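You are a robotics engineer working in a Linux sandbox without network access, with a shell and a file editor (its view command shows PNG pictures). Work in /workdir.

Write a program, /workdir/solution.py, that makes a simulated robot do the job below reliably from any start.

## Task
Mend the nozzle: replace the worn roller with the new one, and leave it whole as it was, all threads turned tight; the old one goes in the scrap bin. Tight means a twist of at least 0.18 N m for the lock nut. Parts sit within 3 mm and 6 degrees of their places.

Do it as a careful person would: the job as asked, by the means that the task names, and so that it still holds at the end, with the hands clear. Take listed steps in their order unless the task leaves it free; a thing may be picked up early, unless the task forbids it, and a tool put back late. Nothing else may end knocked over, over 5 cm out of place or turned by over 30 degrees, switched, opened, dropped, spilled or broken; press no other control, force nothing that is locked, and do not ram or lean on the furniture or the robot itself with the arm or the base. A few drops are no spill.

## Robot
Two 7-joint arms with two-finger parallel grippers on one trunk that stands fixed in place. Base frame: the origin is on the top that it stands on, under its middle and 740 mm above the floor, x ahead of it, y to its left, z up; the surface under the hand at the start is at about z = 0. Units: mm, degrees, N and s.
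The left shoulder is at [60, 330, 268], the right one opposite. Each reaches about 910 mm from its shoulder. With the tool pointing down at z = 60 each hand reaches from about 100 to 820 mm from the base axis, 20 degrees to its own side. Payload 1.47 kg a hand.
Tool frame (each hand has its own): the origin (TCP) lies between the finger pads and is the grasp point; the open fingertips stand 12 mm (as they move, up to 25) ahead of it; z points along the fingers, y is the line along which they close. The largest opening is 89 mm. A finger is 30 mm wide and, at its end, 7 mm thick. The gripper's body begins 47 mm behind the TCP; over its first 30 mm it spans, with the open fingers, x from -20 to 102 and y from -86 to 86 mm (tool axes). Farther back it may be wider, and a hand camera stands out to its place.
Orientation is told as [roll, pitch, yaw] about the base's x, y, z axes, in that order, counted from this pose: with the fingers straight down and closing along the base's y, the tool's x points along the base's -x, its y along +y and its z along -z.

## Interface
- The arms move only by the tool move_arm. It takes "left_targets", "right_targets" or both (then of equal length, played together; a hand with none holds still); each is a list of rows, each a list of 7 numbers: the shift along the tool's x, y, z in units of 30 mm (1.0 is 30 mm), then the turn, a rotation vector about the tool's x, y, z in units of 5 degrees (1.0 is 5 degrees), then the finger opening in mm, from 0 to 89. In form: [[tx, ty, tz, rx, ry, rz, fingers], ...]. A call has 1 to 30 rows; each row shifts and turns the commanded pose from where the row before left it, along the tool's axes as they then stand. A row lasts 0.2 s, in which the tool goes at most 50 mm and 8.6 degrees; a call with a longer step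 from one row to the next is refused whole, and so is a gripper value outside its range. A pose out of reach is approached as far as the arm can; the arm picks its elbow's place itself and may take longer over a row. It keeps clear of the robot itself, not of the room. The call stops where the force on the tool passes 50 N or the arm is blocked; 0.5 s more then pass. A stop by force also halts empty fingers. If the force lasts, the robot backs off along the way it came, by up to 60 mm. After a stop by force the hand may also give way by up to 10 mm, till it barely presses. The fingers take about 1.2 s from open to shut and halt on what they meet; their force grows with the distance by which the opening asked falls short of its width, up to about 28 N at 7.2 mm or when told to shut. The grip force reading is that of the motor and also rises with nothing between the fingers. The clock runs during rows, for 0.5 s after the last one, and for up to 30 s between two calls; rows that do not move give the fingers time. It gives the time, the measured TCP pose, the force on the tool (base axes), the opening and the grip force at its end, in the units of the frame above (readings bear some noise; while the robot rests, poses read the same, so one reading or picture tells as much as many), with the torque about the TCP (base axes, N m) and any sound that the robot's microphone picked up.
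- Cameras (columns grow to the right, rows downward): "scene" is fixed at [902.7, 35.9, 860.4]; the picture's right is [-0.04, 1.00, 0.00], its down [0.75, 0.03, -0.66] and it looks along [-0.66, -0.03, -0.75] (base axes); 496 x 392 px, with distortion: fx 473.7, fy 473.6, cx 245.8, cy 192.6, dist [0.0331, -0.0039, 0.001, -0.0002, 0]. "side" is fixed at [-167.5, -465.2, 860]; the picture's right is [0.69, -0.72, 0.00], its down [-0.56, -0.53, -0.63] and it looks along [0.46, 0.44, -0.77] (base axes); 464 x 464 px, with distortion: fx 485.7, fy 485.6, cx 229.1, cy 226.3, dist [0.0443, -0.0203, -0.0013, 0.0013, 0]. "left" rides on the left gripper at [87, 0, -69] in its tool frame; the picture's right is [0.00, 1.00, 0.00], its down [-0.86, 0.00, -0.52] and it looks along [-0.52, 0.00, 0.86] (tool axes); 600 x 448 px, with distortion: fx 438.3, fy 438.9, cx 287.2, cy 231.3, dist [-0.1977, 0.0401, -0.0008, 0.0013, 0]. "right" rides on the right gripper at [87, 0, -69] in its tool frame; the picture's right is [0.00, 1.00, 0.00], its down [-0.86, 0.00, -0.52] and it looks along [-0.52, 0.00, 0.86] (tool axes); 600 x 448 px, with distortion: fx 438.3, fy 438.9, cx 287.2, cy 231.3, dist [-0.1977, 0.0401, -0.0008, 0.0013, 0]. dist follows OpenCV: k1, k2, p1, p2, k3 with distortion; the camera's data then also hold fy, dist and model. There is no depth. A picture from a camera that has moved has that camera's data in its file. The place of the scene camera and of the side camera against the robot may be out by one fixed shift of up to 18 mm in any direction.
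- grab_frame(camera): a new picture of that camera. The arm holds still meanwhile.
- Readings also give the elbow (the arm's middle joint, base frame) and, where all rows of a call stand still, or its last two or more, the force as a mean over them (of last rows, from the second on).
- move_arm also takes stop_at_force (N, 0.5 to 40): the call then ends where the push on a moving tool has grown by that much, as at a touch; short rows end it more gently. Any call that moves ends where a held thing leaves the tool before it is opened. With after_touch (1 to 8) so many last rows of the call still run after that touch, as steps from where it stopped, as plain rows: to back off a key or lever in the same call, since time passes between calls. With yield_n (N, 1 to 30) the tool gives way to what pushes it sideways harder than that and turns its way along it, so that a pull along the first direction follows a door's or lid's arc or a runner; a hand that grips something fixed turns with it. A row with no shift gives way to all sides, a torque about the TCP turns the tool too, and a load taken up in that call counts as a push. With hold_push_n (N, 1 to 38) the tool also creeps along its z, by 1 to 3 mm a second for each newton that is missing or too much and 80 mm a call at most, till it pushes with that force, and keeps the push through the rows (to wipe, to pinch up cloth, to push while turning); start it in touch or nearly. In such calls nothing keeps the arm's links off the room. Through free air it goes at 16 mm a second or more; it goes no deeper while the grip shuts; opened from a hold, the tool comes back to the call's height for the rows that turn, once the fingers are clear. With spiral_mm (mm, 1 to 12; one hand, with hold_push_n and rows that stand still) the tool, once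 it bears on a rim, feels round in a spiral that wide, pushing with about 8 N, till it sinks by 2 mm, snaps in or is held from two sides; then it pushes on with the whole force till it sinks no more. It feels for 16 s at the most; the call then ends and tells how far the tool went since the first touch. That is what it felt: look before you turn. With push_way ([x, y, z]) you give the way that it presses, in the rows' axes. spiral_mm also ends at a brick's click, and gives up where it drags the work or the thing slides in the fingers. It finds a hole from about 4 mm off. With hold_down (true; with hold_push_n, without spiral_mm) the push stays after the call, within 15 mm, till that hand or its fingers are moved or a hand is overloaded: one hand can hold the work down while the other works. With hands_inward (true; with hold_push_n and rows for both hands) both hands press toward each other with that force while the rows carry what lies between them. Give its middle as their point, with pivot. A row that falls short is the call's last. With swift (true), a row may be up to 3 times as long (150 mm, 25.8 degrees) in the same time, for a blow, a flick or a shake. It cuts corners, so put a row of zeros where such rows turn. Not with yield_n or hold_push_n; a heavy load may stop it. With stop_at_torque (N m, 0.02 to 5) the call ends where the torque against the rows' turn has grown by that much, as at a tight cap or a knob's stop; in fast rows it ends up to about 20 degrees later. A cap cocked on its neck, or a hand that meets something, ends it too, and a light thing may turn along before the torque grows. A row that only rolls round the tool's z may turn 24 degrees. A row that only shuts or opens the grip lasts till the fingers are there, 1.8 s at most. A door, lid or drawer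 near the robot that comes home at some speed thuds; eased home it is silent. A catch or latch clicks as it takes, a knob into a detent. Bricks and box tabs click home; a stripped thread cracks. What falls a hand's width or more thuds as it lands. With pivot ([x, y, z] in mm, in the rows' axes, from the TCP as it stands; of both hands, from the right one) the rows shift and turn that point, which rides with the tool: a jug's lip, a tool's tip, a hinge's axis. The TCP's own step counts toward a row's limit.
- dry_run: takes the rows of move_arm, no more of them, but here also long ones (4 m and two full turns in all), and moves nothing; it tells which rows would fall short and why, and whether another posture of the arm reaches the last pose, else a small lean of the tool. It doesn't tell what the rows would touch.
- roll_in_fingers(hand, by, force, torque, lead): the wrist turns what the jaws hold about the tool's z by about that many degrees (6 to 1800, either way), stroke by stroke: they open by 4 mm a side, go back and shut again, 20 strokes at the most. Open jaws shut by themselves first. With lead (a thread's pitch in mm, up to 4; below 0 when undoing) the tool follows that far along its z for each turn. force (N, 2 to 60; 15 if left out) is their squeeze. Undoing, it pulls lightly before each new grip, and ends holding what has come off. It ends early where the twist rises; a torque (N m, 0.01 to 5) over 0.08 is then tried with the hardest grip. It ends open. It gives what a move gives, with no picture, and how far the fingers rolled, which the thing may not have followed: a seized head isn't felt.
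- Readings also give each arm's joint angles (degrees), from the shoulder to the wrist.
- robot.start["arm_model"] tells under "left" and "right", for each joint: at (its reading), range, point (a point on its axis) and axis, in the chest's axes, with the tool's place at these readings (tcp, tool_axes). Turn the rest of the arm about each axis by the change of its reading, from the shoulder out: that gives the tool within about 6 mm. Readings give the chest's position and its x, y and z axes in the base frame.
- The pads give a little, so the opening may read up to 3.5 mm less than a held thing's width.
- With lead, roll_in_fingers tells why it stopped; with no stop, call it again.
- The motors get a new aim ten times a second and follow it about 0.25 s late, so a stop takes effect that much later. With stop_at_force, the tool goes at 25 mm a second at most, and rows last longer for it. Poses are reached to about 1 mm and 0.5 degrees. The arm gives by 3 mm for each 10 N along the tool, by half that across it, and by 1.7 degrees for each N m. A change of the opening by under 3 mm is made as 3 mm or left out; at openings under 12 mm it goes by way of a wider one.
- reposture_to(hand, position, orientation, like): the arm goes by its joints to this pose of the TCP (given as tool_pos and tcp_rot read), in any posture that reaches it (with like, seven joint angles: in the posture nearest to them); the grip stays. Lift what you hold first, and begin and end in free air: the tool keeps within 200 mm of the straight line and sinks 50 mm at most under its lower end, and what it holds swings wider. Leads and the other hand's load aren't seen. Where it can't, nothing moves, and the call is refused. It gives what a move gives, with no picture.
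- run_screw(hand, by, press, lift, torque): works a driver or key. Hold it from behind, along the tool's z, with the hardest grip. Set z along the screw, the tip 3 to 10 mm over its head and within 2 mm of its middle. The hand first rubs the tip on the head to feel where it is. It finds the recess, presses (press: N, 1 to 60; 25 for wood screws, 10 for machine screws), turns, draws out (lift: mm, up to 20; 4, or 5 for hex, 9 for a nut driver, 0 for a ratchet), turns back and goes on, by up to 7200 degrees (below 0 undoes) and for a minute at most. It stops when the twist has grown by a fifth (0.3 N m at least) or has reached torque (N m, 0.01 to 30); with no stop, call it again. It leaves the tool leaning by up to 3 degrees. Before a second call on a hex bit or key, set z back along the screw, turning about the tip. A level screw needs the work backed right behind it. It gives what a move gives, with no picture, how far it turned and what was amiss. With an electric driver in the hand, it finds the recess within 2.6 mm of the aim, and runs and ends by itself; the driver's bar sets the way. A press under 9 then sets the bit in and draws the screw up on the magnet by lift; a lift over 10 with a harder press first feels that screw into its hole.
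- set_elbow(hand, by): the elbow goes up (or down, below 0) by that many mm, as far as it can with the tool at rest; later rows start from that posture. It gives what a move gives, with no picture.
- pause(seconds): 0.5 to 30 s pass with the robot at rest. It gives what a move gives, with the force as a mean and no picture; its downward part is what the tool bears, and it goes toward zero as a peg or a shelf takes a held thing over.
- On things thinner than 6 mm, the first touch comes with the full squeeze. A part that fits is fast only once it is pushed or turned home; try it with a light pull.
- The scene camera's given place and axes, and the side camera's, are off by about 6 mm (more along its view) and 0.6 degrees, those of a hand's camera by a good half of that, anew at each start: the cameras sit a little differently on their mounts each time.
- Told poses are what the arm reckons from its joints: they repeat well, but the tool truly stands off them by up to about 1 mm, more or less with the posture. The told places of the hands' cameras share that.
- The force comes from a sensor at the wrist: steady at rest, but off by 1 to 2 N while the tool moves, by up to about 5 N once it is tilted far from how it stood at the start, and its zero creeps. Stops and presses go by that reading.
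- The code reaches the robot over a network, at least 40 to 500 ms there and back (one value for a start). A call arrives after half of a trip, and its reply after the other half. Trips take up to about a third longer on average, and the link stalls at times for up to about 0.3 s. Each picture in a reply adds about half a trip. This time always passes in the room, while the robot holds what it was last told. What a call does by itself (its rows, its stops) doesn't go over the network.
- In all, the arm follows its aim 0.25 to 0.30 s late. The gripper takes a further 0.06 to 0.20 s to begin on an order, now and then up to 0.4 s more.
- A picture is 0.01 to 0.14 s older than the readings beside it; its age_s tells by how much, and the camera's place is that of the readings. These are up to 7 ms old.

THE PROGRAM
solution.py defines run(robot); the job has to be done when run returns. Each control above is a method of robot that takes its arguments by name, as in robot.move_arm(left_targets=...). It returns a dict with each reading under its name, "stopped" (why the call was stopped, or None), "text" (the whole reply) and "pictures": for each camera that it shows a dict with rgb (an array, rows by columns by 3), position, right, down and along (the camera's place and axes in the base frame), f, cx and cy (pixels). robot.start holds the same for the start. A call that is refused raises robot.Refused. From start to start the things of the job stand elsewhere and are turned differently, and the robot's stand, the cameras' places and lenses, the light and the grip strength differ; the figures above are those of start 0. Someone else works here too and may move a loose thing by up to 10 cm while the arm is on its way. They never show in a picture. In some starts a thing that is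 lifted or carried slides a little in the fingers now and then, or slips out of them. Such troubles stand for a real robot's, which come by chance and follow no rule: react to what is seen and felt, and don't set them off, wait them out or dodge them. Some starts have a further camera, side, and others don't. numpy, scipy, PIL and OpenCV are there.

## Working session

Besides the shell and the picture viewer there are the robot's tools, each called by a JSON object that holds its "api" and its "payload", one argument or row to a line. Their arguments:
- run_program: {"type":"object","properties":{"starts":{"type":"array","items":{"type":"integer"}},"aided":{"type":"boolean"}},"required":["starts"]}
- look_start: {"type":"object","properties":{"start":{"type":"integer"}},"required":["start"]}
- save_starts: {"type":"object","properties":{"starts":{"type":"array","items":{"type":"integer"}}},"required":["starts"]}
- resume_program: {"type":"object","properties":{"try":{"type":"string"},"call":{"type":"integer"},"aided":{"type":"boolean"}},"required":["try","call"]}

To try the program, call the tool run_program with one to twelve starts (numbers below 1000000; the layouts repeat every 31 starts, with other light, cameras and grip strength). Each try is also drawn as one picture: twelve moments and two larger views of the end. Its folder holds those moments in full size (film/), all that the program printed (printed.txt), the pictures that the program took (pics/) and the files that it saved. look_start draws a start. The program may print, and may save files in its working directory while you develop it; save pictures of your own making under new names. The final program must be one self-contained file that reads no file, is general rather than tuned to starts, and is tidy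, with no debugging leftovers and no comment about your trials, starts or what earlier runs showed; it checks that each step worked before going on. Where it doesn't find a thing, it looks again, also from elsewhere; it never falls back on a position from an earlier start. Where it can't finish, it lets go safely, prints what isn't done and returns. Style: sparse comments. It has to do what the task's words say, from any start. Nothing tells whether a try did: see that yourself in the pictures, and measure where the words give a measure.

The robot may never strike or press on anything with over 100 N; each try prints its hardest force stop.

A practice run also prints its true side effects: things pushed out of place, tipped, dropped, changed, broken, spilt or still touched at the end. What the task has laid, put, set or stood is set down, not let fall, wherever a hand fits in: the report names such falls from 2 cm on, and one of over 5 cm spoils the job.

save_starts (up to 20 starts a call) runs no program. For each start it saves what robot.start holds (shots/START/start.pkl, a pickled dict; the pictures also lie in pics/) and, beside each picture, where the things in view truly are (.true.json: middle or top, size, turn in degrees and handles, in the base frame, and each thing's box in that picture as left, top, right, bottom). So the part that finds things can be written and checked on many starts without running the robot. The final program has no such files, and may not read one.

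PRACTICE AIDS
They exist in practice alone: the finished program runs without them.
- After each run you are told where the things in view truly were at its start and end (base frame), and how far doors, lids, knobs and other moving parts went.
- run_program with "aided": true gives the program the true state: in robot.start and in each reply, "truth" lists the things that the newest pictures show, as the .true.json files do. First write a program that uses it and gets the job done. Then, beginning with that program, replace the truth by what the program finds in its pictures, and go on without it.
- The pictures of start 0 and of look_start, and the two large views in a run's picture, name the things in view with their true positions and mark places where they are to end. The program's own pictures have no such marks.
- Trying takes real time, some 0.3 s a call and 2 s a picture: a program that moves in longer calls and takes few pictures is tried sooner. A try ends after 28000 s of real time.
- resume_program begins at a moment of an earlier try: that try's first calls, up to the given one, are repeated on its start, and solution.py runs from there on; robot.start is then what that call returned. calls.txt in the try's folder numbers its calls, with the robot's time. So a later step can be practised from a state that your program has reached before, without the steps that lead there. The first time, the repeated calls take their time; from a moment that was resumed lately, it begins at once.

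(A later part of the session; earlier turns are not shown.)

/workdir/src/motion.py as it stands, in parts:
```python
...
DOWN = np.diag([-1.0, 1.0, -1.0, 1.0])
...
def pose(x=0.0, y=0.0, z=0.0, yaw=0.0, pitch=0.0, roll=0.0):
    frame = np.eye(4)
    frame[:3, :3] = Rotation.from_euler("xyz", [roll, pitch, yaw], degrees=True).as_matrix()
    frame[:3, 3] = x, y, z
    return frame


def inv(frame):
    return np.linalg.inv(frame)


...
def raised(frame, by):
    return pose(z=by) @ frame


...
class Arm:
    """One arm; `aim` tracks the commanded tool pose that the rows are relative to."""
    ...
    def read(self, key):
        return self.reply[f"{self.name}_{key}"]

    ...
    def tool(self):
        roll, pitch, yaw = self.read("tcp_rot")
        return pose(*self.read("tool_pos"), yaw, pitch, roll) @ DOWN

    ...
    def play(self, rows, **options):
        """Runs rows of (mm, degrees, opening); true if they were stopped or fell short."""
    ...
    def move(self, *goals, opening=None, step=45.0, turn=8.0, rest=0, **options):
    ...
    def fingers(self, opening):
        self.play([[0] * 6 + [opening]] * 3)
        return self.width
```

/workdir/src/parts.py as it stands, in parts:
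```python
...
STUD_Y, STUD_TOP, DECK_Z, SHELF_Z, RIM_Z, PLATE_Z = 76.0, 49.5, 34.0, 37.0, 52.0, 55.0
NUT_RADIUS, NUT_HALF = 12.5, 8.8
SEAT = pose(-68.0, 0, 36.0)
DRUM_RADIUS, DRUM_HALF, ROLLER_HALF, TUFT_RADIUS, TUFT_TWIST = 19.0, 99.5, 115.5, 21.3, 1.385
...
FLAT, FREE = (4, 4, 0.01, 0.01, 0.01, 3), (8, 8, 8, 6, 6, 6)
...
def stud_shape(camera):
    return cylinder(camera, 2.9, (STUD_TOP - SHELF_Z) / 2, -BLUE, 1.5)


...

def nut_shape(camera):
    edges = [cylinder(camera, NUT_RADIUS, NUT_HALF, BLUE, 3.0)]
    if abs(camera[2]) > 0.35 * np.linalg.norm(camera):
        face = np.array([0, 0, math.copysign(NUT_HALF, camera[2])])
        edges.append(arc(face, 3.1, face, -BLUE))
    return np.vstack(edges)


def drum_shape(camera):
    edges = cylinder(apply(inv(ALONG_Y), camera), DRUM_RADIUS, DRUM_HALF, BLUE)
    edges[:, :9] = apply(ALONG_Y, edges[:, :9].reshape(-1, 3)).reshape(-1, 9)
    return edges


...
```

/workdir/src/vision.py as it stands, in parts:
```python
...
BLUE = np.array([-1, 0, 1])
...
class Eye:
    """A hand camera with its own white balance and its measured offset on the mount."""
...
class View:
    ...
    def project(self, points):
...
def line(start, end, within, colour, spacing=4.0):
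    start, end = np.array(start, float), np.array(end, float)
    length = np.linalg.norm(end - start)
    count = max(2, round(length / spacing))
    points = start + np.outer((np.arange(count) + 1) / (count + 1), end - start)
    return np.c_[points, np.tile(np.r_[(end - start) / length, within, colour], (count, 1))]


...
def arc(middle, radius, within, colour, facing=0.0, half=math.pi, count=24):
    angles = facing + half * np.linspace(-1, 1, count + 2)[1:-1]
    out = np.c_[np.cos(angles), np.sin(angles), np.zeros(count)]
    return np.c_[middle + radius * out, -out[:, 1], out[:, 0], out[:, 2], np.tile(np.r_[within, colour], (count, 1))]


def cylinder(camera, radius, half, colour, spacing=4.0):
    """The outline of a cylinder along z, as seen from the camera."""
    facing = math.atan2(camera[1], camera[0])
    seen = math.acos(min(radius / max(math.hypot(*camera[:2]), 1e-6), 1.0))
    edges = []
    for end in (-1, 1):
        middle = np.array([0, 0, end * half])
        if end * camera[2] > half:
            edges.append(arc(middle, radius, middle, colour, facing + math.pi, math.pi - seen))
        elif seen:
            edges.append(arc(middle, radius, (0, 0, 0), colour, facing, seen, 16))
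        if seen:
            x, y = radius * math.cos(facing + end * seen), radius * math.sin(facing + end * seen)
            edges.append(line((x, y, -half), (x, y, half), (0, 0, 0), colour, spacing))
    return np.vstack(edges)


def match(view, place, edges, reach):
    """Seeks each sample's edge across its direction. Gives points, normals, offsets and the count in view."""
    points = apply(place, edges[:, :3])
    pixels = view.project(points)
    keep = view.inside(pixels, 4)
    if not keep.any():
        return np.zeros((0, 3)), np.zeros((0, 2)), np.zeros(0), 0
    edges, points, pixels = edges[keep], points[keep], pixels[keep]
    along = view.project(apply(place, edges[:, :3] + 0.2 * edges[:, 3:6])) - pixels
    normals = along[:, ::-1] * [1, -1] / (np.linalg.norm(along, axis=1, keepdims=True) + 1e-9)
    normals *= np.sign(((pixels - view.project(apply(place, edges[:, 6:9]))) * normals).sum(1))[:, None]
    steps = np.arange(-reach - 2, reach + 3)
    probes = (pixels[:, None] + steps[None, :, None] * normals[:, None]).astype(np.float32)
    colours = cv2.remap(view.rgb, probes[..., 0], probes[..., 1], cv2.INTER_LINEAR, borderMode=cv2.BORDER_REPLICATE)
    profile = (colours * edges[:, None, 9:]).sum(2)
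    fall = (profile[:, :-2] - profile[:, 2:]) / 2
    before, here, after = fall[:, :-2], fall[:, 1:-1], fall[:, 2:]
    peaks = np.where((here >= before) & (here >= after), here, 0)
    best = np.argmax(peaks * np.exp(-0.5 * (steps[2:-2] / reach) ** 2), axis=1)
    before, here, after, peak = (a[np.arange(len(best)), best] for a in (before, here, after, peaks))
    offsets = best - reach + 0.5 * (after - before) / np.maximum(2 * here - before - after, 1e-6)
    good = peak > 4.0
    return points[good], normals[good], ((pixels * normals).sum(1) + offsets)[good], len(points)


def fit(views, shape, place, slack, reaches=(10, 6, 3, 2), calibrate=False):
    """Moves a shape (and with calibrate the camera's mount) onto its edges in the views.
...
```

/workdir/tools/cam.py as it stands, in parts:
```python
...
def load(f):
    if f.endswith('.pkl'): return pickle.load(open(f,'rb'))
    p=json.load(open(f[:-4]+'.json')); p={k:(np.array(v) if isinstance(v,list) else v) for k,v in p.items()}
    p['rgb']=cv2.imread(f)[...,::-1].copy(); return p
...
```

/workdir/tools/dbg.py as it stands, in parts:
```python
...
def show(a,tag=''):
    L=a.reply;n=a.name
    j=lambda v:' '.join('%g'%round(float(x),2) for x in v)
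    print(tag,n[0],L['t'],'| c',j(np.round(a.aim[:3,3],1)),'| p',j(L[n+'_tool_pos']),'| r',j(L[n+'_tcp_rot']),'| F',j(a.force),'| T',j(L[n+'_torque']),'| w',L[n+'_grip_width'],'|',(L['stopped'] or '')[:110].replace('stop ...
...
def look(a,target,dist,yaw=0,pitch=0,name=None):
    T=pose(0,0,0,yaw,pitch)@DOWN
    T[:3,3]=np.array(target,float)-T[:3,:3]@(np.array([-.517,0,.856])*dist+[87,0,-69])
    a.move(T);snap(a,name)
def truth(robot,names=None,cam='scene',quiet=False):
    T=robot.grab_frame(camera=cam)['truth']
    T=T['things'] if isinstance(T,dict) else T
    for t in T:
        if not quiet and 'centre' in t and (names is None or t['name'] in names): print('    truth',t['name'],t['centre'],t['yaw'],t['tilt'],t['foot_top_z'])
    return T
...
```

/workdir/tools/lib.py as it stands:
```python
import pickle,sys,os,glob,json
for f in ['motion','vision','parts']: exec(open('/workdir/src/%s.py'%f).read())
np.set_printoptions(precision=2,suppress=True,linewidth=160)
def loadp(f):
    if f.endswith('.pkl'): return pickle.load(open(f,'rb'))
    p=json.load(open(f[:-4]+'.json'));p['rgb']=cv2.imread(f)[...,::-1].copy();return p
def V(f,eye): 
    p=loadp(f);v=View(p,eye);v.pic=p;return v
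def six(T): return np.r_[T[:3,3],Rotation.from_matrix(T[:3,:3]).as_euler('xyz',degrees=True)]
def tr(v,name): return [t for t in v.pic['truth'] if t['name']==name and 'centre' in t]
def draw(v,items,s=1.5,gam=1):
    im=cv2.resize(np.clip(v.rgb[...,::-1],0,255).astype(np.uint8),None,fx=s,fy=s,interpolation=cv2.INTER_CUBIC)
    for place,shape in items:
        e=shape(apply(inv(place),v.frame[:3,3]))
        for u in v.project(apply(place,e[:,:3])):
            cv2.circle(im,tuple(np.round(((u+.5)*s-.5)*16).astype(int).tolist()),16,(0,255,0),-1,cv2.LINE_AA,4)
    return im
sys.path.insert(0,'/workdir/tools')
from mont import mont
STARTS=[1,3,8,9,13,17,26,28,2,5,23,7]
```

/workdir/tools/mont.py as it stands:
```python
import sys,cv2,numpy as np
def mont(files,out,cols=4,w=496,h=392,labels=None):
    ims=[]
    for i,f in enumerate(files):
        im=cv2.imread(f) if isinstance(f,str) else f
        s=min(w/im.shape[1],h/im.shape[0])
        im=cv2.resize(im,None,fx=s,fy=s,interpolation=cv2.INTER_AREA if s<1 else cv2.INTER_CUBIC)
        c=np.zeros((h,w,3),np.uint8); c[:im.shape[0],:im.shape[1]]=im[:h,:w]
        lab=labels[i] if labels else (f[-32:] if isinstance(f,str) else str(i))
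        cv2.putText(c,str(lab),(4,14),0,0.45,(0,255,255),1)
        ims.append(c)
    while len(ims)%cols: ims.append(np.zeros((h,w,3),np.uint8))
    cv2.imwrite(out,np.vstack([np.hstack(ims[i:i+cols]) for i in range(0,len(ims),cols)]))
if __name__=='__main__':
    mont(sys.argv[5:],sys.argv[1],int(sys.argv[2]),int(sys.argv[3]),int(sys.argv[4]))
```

View /workdir/view/a.png

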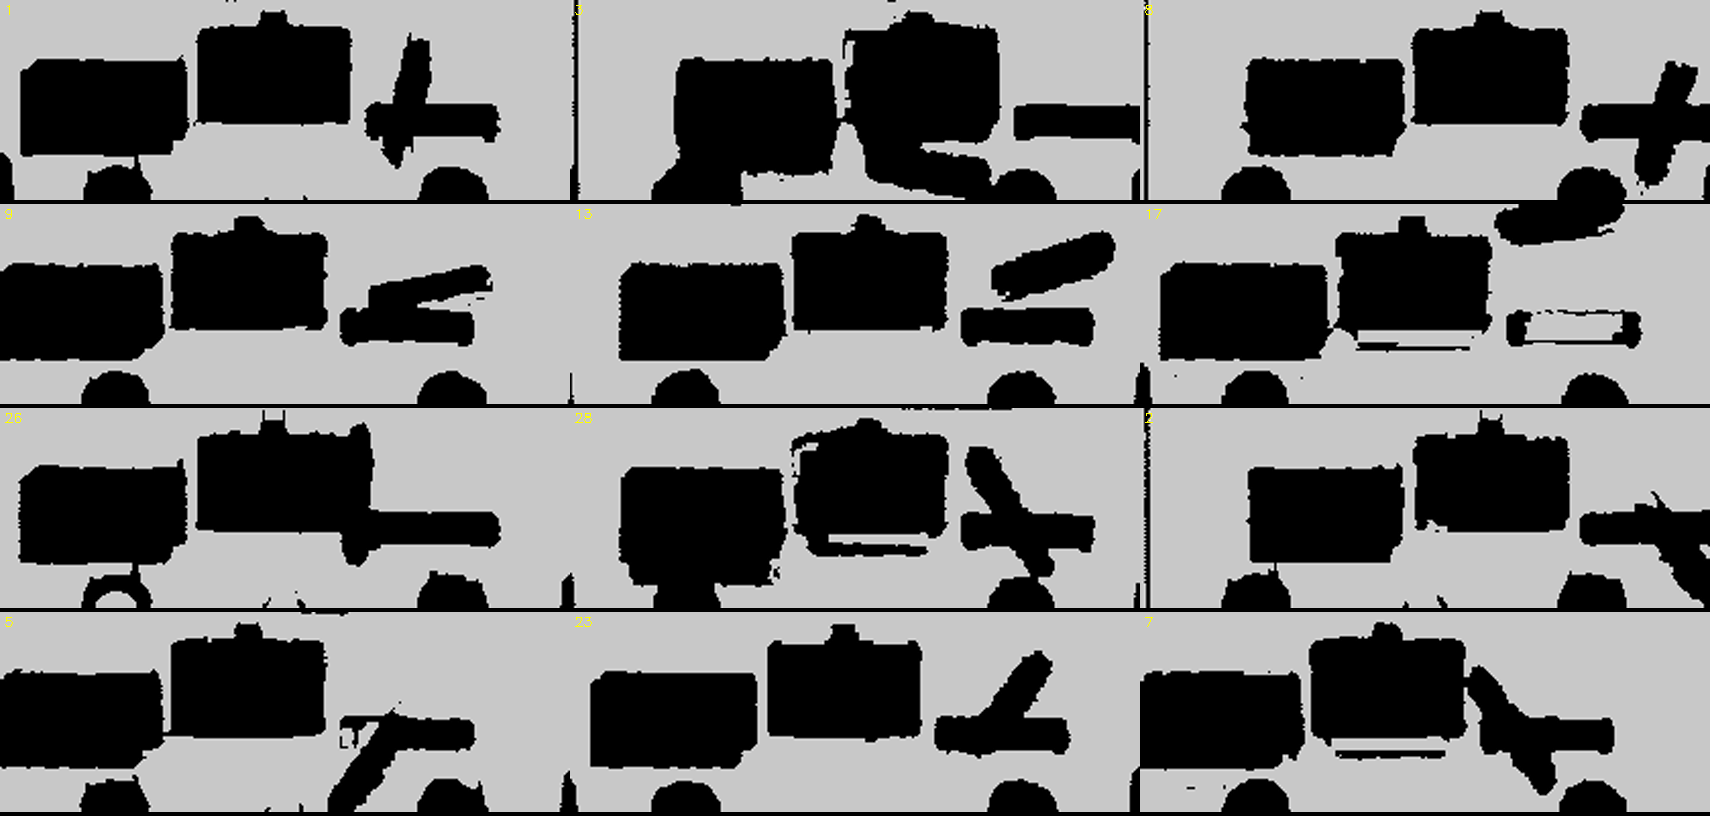

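```bash
cd /workdir; cat > /tmp/t3.py <<'E'
exec(open('/workdir/tools/lib.py').read())
cal=pickle.load(open('/tmp/cal.pkl','rb'))
for R in (12.5,12.2,12.0):
    NUT_RADIUS=R;o=[];o2=[]
    for s in STARTS:
        eye=Eye();eye.mount,eye.gain,P=cal[s,'l']
        v=V(f'runs/019_start{s}/nut0.pkl',eye);p,sc=fit([v],nut_shape,P@pose(0,76,45.6),(5,5,20,.1,.1,1));o.append((p[2,3],sc))
        v=V(f'runs/019_start{s}/call1.pkl',eye);p,sc=fit([v],nut_shape,P@pose(0,76,45.6),(5,5,20,.1,.1,1));o2.append((p[2,3],sc))
    print(R,np.mean(o,0),np.std(o,0),np.mean(o2,0),np.std(o2,0))
NUT_RADIUS=12.3
eye=Eye();V('start0/pics/000_left.png',eye)
vs=[V('runs/017_start0/%s.pkl'%n,eye) for n in ('q0','q1')]
print(np.load('tools/cal0.npy'))
P,sc=fit(vs,plate_shape,pose(352,19.5),FLAT,calibrate=True);print(six(P),sc,six(eye.mount))
ims=[]
for n in ('in0','e0','e2'):
    v=V('runs/011_start0/%s.pkl'%n,eye);p,sc=fit([v],shell_shape,P,FLAT);print(n,six(p),sc,tr(v,'turbo nozzle')[0]['centre']);ims.append(draw(v,[(p,shell_shape),(p@pose(0,76,43.25),stud_shape)]))
for n in ('p0','p1','p2','p3','p4'):
    v=V('runs/017_start0/%s.pkl'%n,eye);g=v.tool@inv(pose(0,0,62.4,90)@DOWN);p,sc=fit([v],held_plate_shape,g,(.5,5,5,4,.5,.5));print(n,six(inv(g)@p),sc)
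ims.append(draw(v,[(p,held_plate_shape)]))
for n in ('n1','n2','n3','n4'):
    v=V('runs/018_start0/%s.pkl'%n,eye);g=v.tool@inv(pose(-5,0,23.2)@DOWN);p,sc=fit([v],nut_shape,g,(3,.5,3,.5,4,.01));print(n,six(inv(g)@p),sc)
    if n=='n3':
        q,sc=fit([v],stud_shape,P@pose(0,76,43.25),(3,3,.01,.01,.01,.01));print('stud',six(q),sc);ims.append(draw(v,[(p,nut_shape),(q,stud_shape)]))
mont(ims,'view/a.png',3,660,492)
E
python3 /tmp/t3.py
```

```text
12.5 [46.36  0.78] [0.37 0.02] [45.    0.77] [0.43 0.01]
12.2 [48.61  0.79] [0.42 0.01] [47.99  0.78] [0.5  0.01]
12.0 [50.08  0.78] [0.46 0.01] [49.82  0.78] [0.63 0.01]
[ 0.2  -0.29  9.7   0.28 -0.1   0.09]
[351.56  18.68   0.     0.    -0.    -0.13] 1.0 [-0.42  0.54  9.39 -0.12  0.23  0.11]
in0 [351.2   20.    -0.     0.    -0.     0.04] 1.0 [338.0, 20.0, 31.0]
e0 [351.43  19.68  -0.     0.    -0.    -0.01] 1.0 [338.0, 20.0, 31.0]
e2 [351.34  19.05   0.     0.    -0.    -0.02] 0.9846153846153847 [338.0, 20.0, 31.0]
p0 [-0.28 -0.22  1.22  0.18 -0.1  -0.28] 0.9130434782608695
p1 [-0.28 -0.29  1.2   0.1  -0.1  -0.27] 0.9130434782608695
p2 [-0.28 -0.28  1.21  0.09 -0.12 -0.24] 0.9130434782608695
p3 [-0.26 -0.31  1.27  0.12 -0.11 -0.25] 0.9130434782608695
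p4 [-0.32  0.46  1.15  0.17 -0.13 -0.28] 0.6875
n1 [ 0.6  -0.21  0.32  0.03 -0.46 -0.  ] 0.47368421052631576
n2 [ 0.78 -0.23  0.15  0.05 -0.78 -0.  ] 0.47368421052631576
n3 [ 1.11 -0.27 -0.05  0.03 -1.06 -0.  ] 0.47368421052631576
stud [352.25  96.15  43.25   0.    -0.    -0.13] 0.75
n4 [ 0.83 -0.26  0.15  0.05 -0.59 -0.  ] 0.47368421052631576
```

View /workdir/view/a.png

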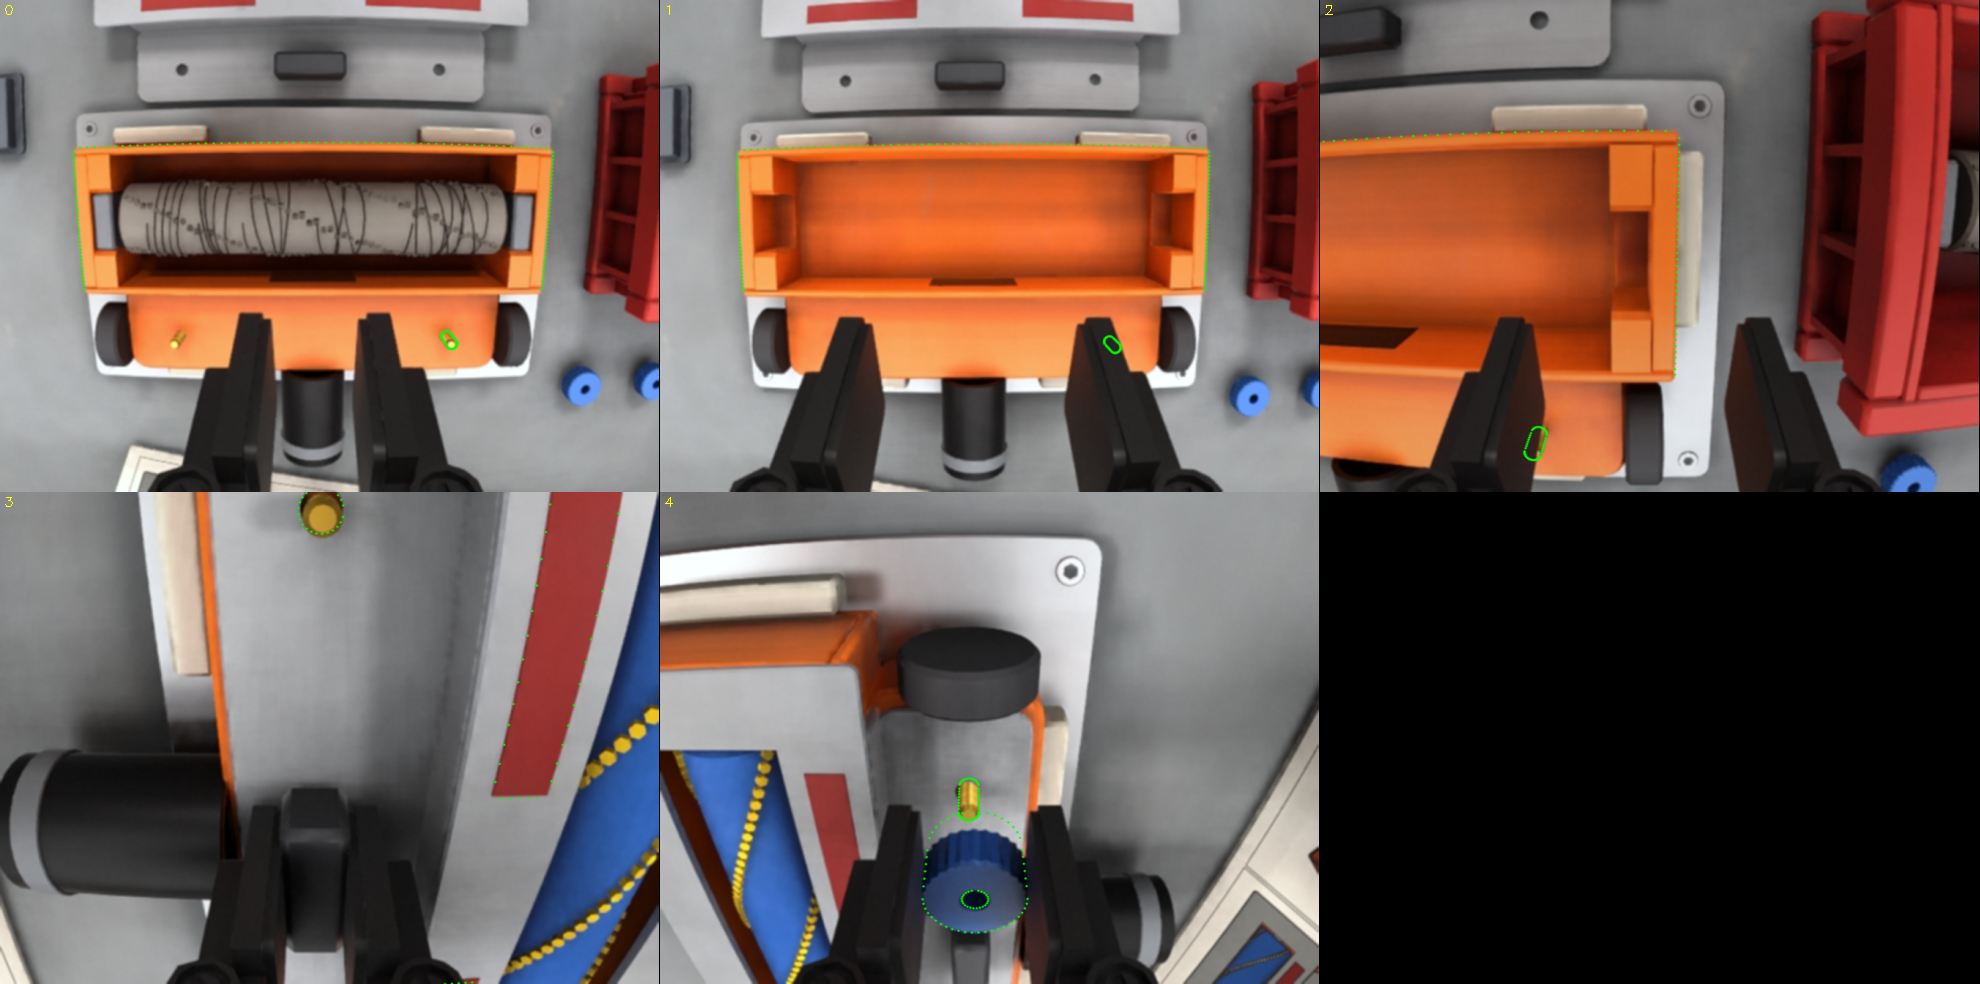

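```bash
cd /workdir; cat > /tmp/r.py <<'E'
def run(robot):
    L=Arm(robot,'left')
    grip=pose(-5,0,0)@DOWN
    def at(x,y,z,yaw): return pose(x,y,z,yaw)@grip
    L.move(raised(L.aim,60));look(L,[401,264,10],170,yaw=270,name='a0')
    T=pose(0,0,0,90,-40)@DOWN;T[:3,3]=np.array([401,264,9])-T[:3,:3]@(np.array([-.517,0,.856])*230+[87,0,-69]);print(T[:3,3])
    L.move(at(401,300,150,90),opening=89)
    look(L,[401,264,9],260,yaw=90,pitch=-25,name='a1');show(L,'side')
    L.move(at(401,264,150,90))
    L.move(at(401,264,70,90),opening=40);L.move(at(401,264,32,90),stop_at_force=5);L.fingers(0);show(L,'grip')
    L.move(at(401,264,105,90),step=15)
    for k in range(3):
        L.play([[9*(k>0),0,0,0,0,0,0]]*2+[[9*(k>0),0,0,0,0,0,35]]*4);L.fingers(60);robot.pause(seconds=2)
        look(L,[401,264,10],200,yaw=90,name='d%d'%k)
        N=[t for t in truth(robot,['lock nut'],'left') if t['name']=='lock nut' and 'centre' in t]
        t=max(N,key=lambda t:t['centre'][1]);x,y=t['centre'][:2]
        if t['tilt']>5 or x>430 or abs(y-264)>60: break
        L.move(at(x,y,70,90),opening=40);L.move(at(x,y,32,90),stop_at_force=5);L.fingers(0);L.move(at(401,280,105,90),step=15)
E
cat src/motion.py tools/dbg.py /tmp/r.py > solution.py; sed -i 's/^TIME_LIMIT = .*/TIME_LIMIT = 200/' solution.py
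```

```text
(no output)
```

{"api": "resume_program", "payload": {
  "try": "runs/017_start0",
  "call": 174,
  "aided": true
}}

```text
start 0: the program ran to its end; ended at 379 s after 17 calls; force stops 0; side effects: none; picture: runs/020_start0/film.png
truly, at the start (base frame, mm): new roller middle [277.0, -348.0, 23.0], turned 124.0 degrees; sole plate middle [306.0, 20.0, 45.0], turned -90.0 degrees; lock nut middle [352.0, 96.0, 46.0], turned -90.0 degrees; lock nut middle [352.0, -56.0, 46.0], turned -90.0 degrees; worn roller middle [284.0, 20.0, 36.0], turned -90.0 degrees; scrap bin top [265.0, 345.0, 8.0], turned -90.0 degrees; turbo nozzle middle [339.0, 20.0, 31.0], turned -90.0 degrees; scrap bin middle [265.0, 345.0, 35.0], turned -90.0 degrees; leaflet middle [581.0, 81.0, 133.0], turned -100.0 degrees
truly, at the end (base frame, mm): new roller middle [285.0, 19.0, 36.0], turned 90.0 degrees; sole plate middle [306.0, 19.0, 45.0], turned -90.0 degrees; lock nut middle [401.0, 205.0, 9.0], turned 91.0 degrees; lock nut middle [387.0, 270.0, 13.0], turned 69.0 degrees; worn roller middle [265.0, 346.0, 28.0], turned -90.0 degrees; scrap bin top [265.0, 345.0, 8.0], turned -90.0 degrees; scrap bin middle [265.0, 345.0, 35.0], turned -90.0 degrees; leaflet middle [581.0, 81.0, 133.0], turned -100.0 degrees; turbo nozzle middle [339.0, 19.0, 31.0], turned -90.0 degrees
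[401.         157.35584229  86.45041076]
side l 361.7 | c 400.9 156.3 128.3 | p 400.8 156.4 128.4 | r 0.2 -25.3 90.1 | F -0.3 0.2 0.3 | T -0.07 -0.05 -0.01 | w 88.7 | 
grip l 369.2 | c 401.2 259 31.8 | p 401.6 258.9 31.6 | r 0.1 0.3 90.1 | F -0.15 0.3 -0.15 | T -0.05 -0.02 0.01 | w 25.2 | 
    truth lock nut [401.0, 205.0, 9.0] 91.0 0 [0.0, 18.0]
    truth lock nut [387.0, 270.0, 13.0] 69.0 90 [-3.0, 30.0]
```

```bash
cd /workdir; python3 - <<'E'
exec(open('/workdir/tools/lib.py').read())
ims=[]
for n in ('a0','a1','d0'):
    v=V(f'runs/020_start0/{n}.pkl',Eye());t=max(tr(v,'lock nut'),key=lambda t:t['centre'][1]);u=v.project([t['centre']])[0].astype(int);print(t)
    ims.append(v.pic['rgb'][u[1]-55:u[1]+55,u[0]-55:u[0]+55,::-1].copy())
mont(ims,'view/a.png',3,440,440)
E
```

```text
{'name': 'lock nut', 'centre': [401.0, 264.0, 9.0], 'size': [25.0, 25.0, 18.0], 'yaw': 90.0, 'tilt': 0, 'foot_top_z': [0.0, 18.0]}
{'name': 'lock nut', 'centre': [401.0, 264.0, 9.0], 'size': [25.0, 25.0, 18.0], 'yaw': 90.0, 'tilt': 0, 'foot_top_z': [0.0, 18.0]}
{'name': 'lock nut', 'centre': [387.0, 270.0, 13.0], 'size': [25.0, 25.0, 18.0], 'yaw': 69.0, 'tilt': 90, 'foot_top_z': [-3.0, 30.0]}
```

View /workdir/view/a.png

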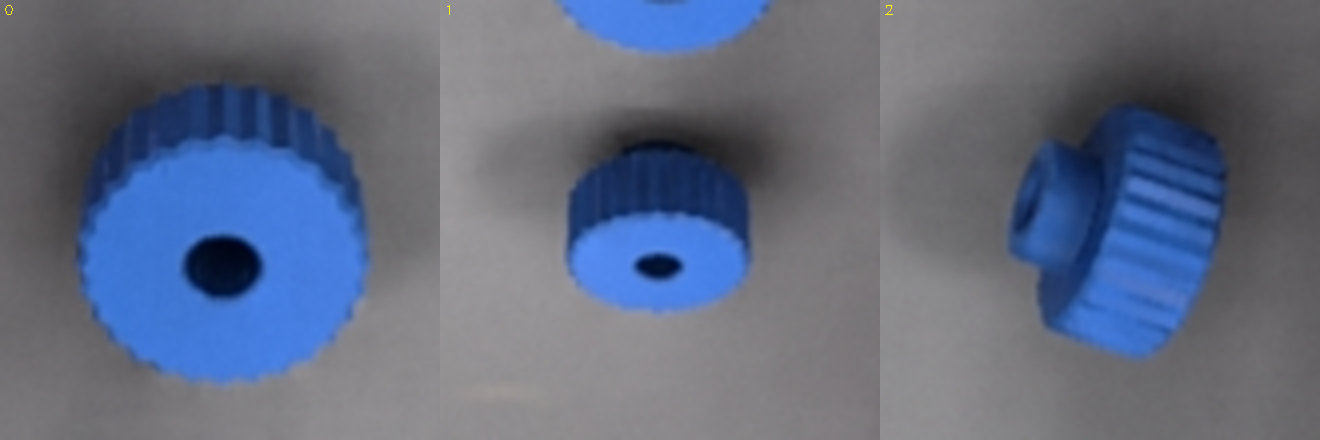

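```bash
cd /workdir; python3 - <<'E'
s=open('src/vision.py').read()
old=s[s.index('def cylinder('):s.index('def match(')]
new='''def cylinder(camera, radius, low, high, colour, spacing=4.0):
    """The outline of a cylinder along z, as seen from the camera."""
    facing = math.atan2(camera[1], camera[0])
    seen = math.acos(min(radius / max(math.hypot(*camera[:2]), 1e-6), 1.0))
    within = (0, 0, (low + high) / 2)
    edges = []
    for end, z in ((-1, low), (1, high)):
        middle = np.array([0, 0, z])
        if end * (camera[2] - z) > 0:
            edges.append(arc(middle, radius, middle, colour, facing + math.pi, math.pi - seen))
        elif seen:
            edges.append(arc(middle, radius, within, colour, facing, seen, 16))
        if seen:
            x, y = radius * math.cos(facing + end * seen), radius * math.sin(facing + end * seen)
            edges.append(line((x, y, low), (x, y, high), within, colour, spacing))
    return np.vstack(edges)


def beside(edges, camera, radius, low, high):
    """The samples whose lines of sight pass by a cylinder along z."""
    sight = edges[:, :3] - camera
    ends = np.sort((np.array([low, high]) - camera[2]) / (sight[:, 2:] + 1e-9), axis=1)
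    nearest = np.clip(-(sight[:, :2] @ camera[:2]) / ((sight[:, :2] ** 2).sum(1) + 1e-9), *ends.T)
    return edges[np.linalg.norm(camera[:2] + nearest[:, None] * sight[:, :2], axis=1) > radius]


'''
open('src/vision.py','w').write(s.replace(old,new))
s=open('src/parts.py').read()
s=s.replace("NUT_RADIUS, NUT_HALF = 12.5, 8.8","WHEEL, BOSS = (12.5, -5.5, 5.5), (6.3, -12.1, -5.5)")
s=s.replace("cylinder(camera, 2.9, (STUD_TOP - SHELF_Z) / 2, -BLUE, 1.5)","cylinder(camera, 2.9, SHELF_Z, STUD_TOP, -BLUE, 1.5)")
s=s.replace("DRUM_RADIUS, DRUM_HALF, BLUE)","DRUM_RADIUS, -DRUM_HALF, DRUM_HALF, BLUE)")
old=s[s.index('def nut_shape('):s.index('def drum_shape(')]
s=s.replace(old,'''def nut_shape(camera):
    edges = [beside(cylinder(camera, *one, BLUE, 2.5), camera, *other) for one, other in ((WHEEL, BOSS), (BOSS, WHEEL))]
    if abs(camera[2]) > 0.5 * np.linalg.norm(camera):
        face = np.array([0, 0, WHEEL[2] if camera[2] > 0 else BOSS[1]])
        edges.append(arc(face, 3.1, face, -BLUE))
    return np.vstack(edges)


''')
open('src/parts.py','w').write(s)
E
cat > /tmp/t3.py <<'E'
exec(open('/workdir/tools/lib.py').read())
cal=pickle.load(open('/tmp/cal.pkl','rb'))
eye=Eye();V('start0/pics/000_left.png',eye)
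P,sc=fit([V('runs/017_start0/%s.pkl'%n,eye) for n in ('q0','q1')],plate_shape,pose(352,19.5),FLAT,calibrate=True)
vs=[V('runs/020_start0/%s.pkl'%n,eye) for n in ('a0','a1','d0')]
for R,T,B in ((12.5,11,6.3),(12.5,10,6.3),(12.5,12,6.3),(12.7,11,6.3),(12.5,11,6.0),(12.5,11,6.6)):
    WHEEL,BOSS=(R,-T/2,T/2),(B,T/2-17.6,-T/2)
    p,sc=fit(vs[:2],nut_shape,pose(401,264,12),FREE)
    q,sq=max((fit(vs[2:],nut_shape,pose(387,270,12.5,y,90),FREE) for y in range(0,360,30)),key=lambda f:f[1])
    o=[]
    for s in STARTS:
        e=Eye();e.mount,e.gain,P=cal[s,'l']
        v=V(f'runs/019_start{s}/nut0.pkl',e);r,sr=fit([v],nut_shape,P@pose(0,76,49),(5,5,20,.1,.1,1));o.append((r[2,3]+T/2,sr))
    print(R,T,B,six(p),'%.2f'%sc,six(q),'%.2f'%sq,np.mean(o,0),np.std(o,0))
WHEEL,BOSS=(12.5,-5.5,5.5),(6.3,-12.1,-5.5)
ims=[]
for v,pl in zip(vs,(p,p,q)):
    u=(v.project([pl[:3,3]])[0]*4).astype(int);ims.append(draw(v,[(pl,nut_shape)],4)[u[1]-200:u[1]+200,u[0]-200:u[0]+200].copy())
mont(ims,'view/a.png',3,400,400)
for n in ('n1','n2','n3','n4'):
    v=V('runs/018_start0/%s.pkl'%n,eye);g=v.tool@inv(pose(-5,0,20)@DOWN);p,sc=fit([v],nut_shape,g,(3,.5,3,.5,4,.01));print(n,six(inv(g)@p),sc)
E
python3 /tmp/t3.py
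```

```text
12.5 11 6.3 [401.16 263.96  12.35  -0.05   0.01  -0.01] 0.94 [384.22 272.84  11.55 176.43  89.76 -26.43] 0.91 [54.54  0.99] [0.29 0.02]
12.5 10 6.3 [401.15 264.02  12.75   0.39  -0.23   0.09] 0.94 [383.89 273.83  11.28   7.2   89.27 160.73] 0.76 [55.88  0.99] [0.31 0.02]
12.5 12 6.3 [401.18 263.93  11.87  -0.46  -0.36  -0.27] 0.89 [384.71 272.5   12.29  -4.65  88.24 151.26] 0.76 [53.63  0.97] [0.33 0.02]
12.7 11 6.3 [401.17 263.95  12.33  -0.25  -0.04  -3.26] 0.94 [384.17 273.17  10.92 178.61  89.77 -23.94] 0.96 [52.97  0.99] [0.28 0.02]
12.5 11 6.0 [401.16 263.96  12.35  -0.01   0.07  -0.  ] 0.96 [ 384.33  272.13   12.46 -162.85   89.91   -5.45] 0.94 [54.54  0.99] [0.29 0.02]
12.5 11 6.6 [401.16 263.96  12.35  -0.04   0.09  -0.01] 0.93 [384.14 273.62  10.63 171.83  89.62 -31.07] 0.94 [54.54  0.99] [0.29 0.02]
n1 [ 1.48 -0.21 -0.36  0.01 -0.09 -0.  ] 0.6805555555555556
n2 [ 2.18 -0.27 -0.98  0.03 -0.71 -0.  ] 0.6805555555555556
n3 [ 2.34 -0.27 -1.03  0.01 -0.82 -0.  ] 0.6527777777777778
n4 [ 1.9  -0.26 -0.71  0.02 -0.33 -0.  ] 0.6666666666666666
```

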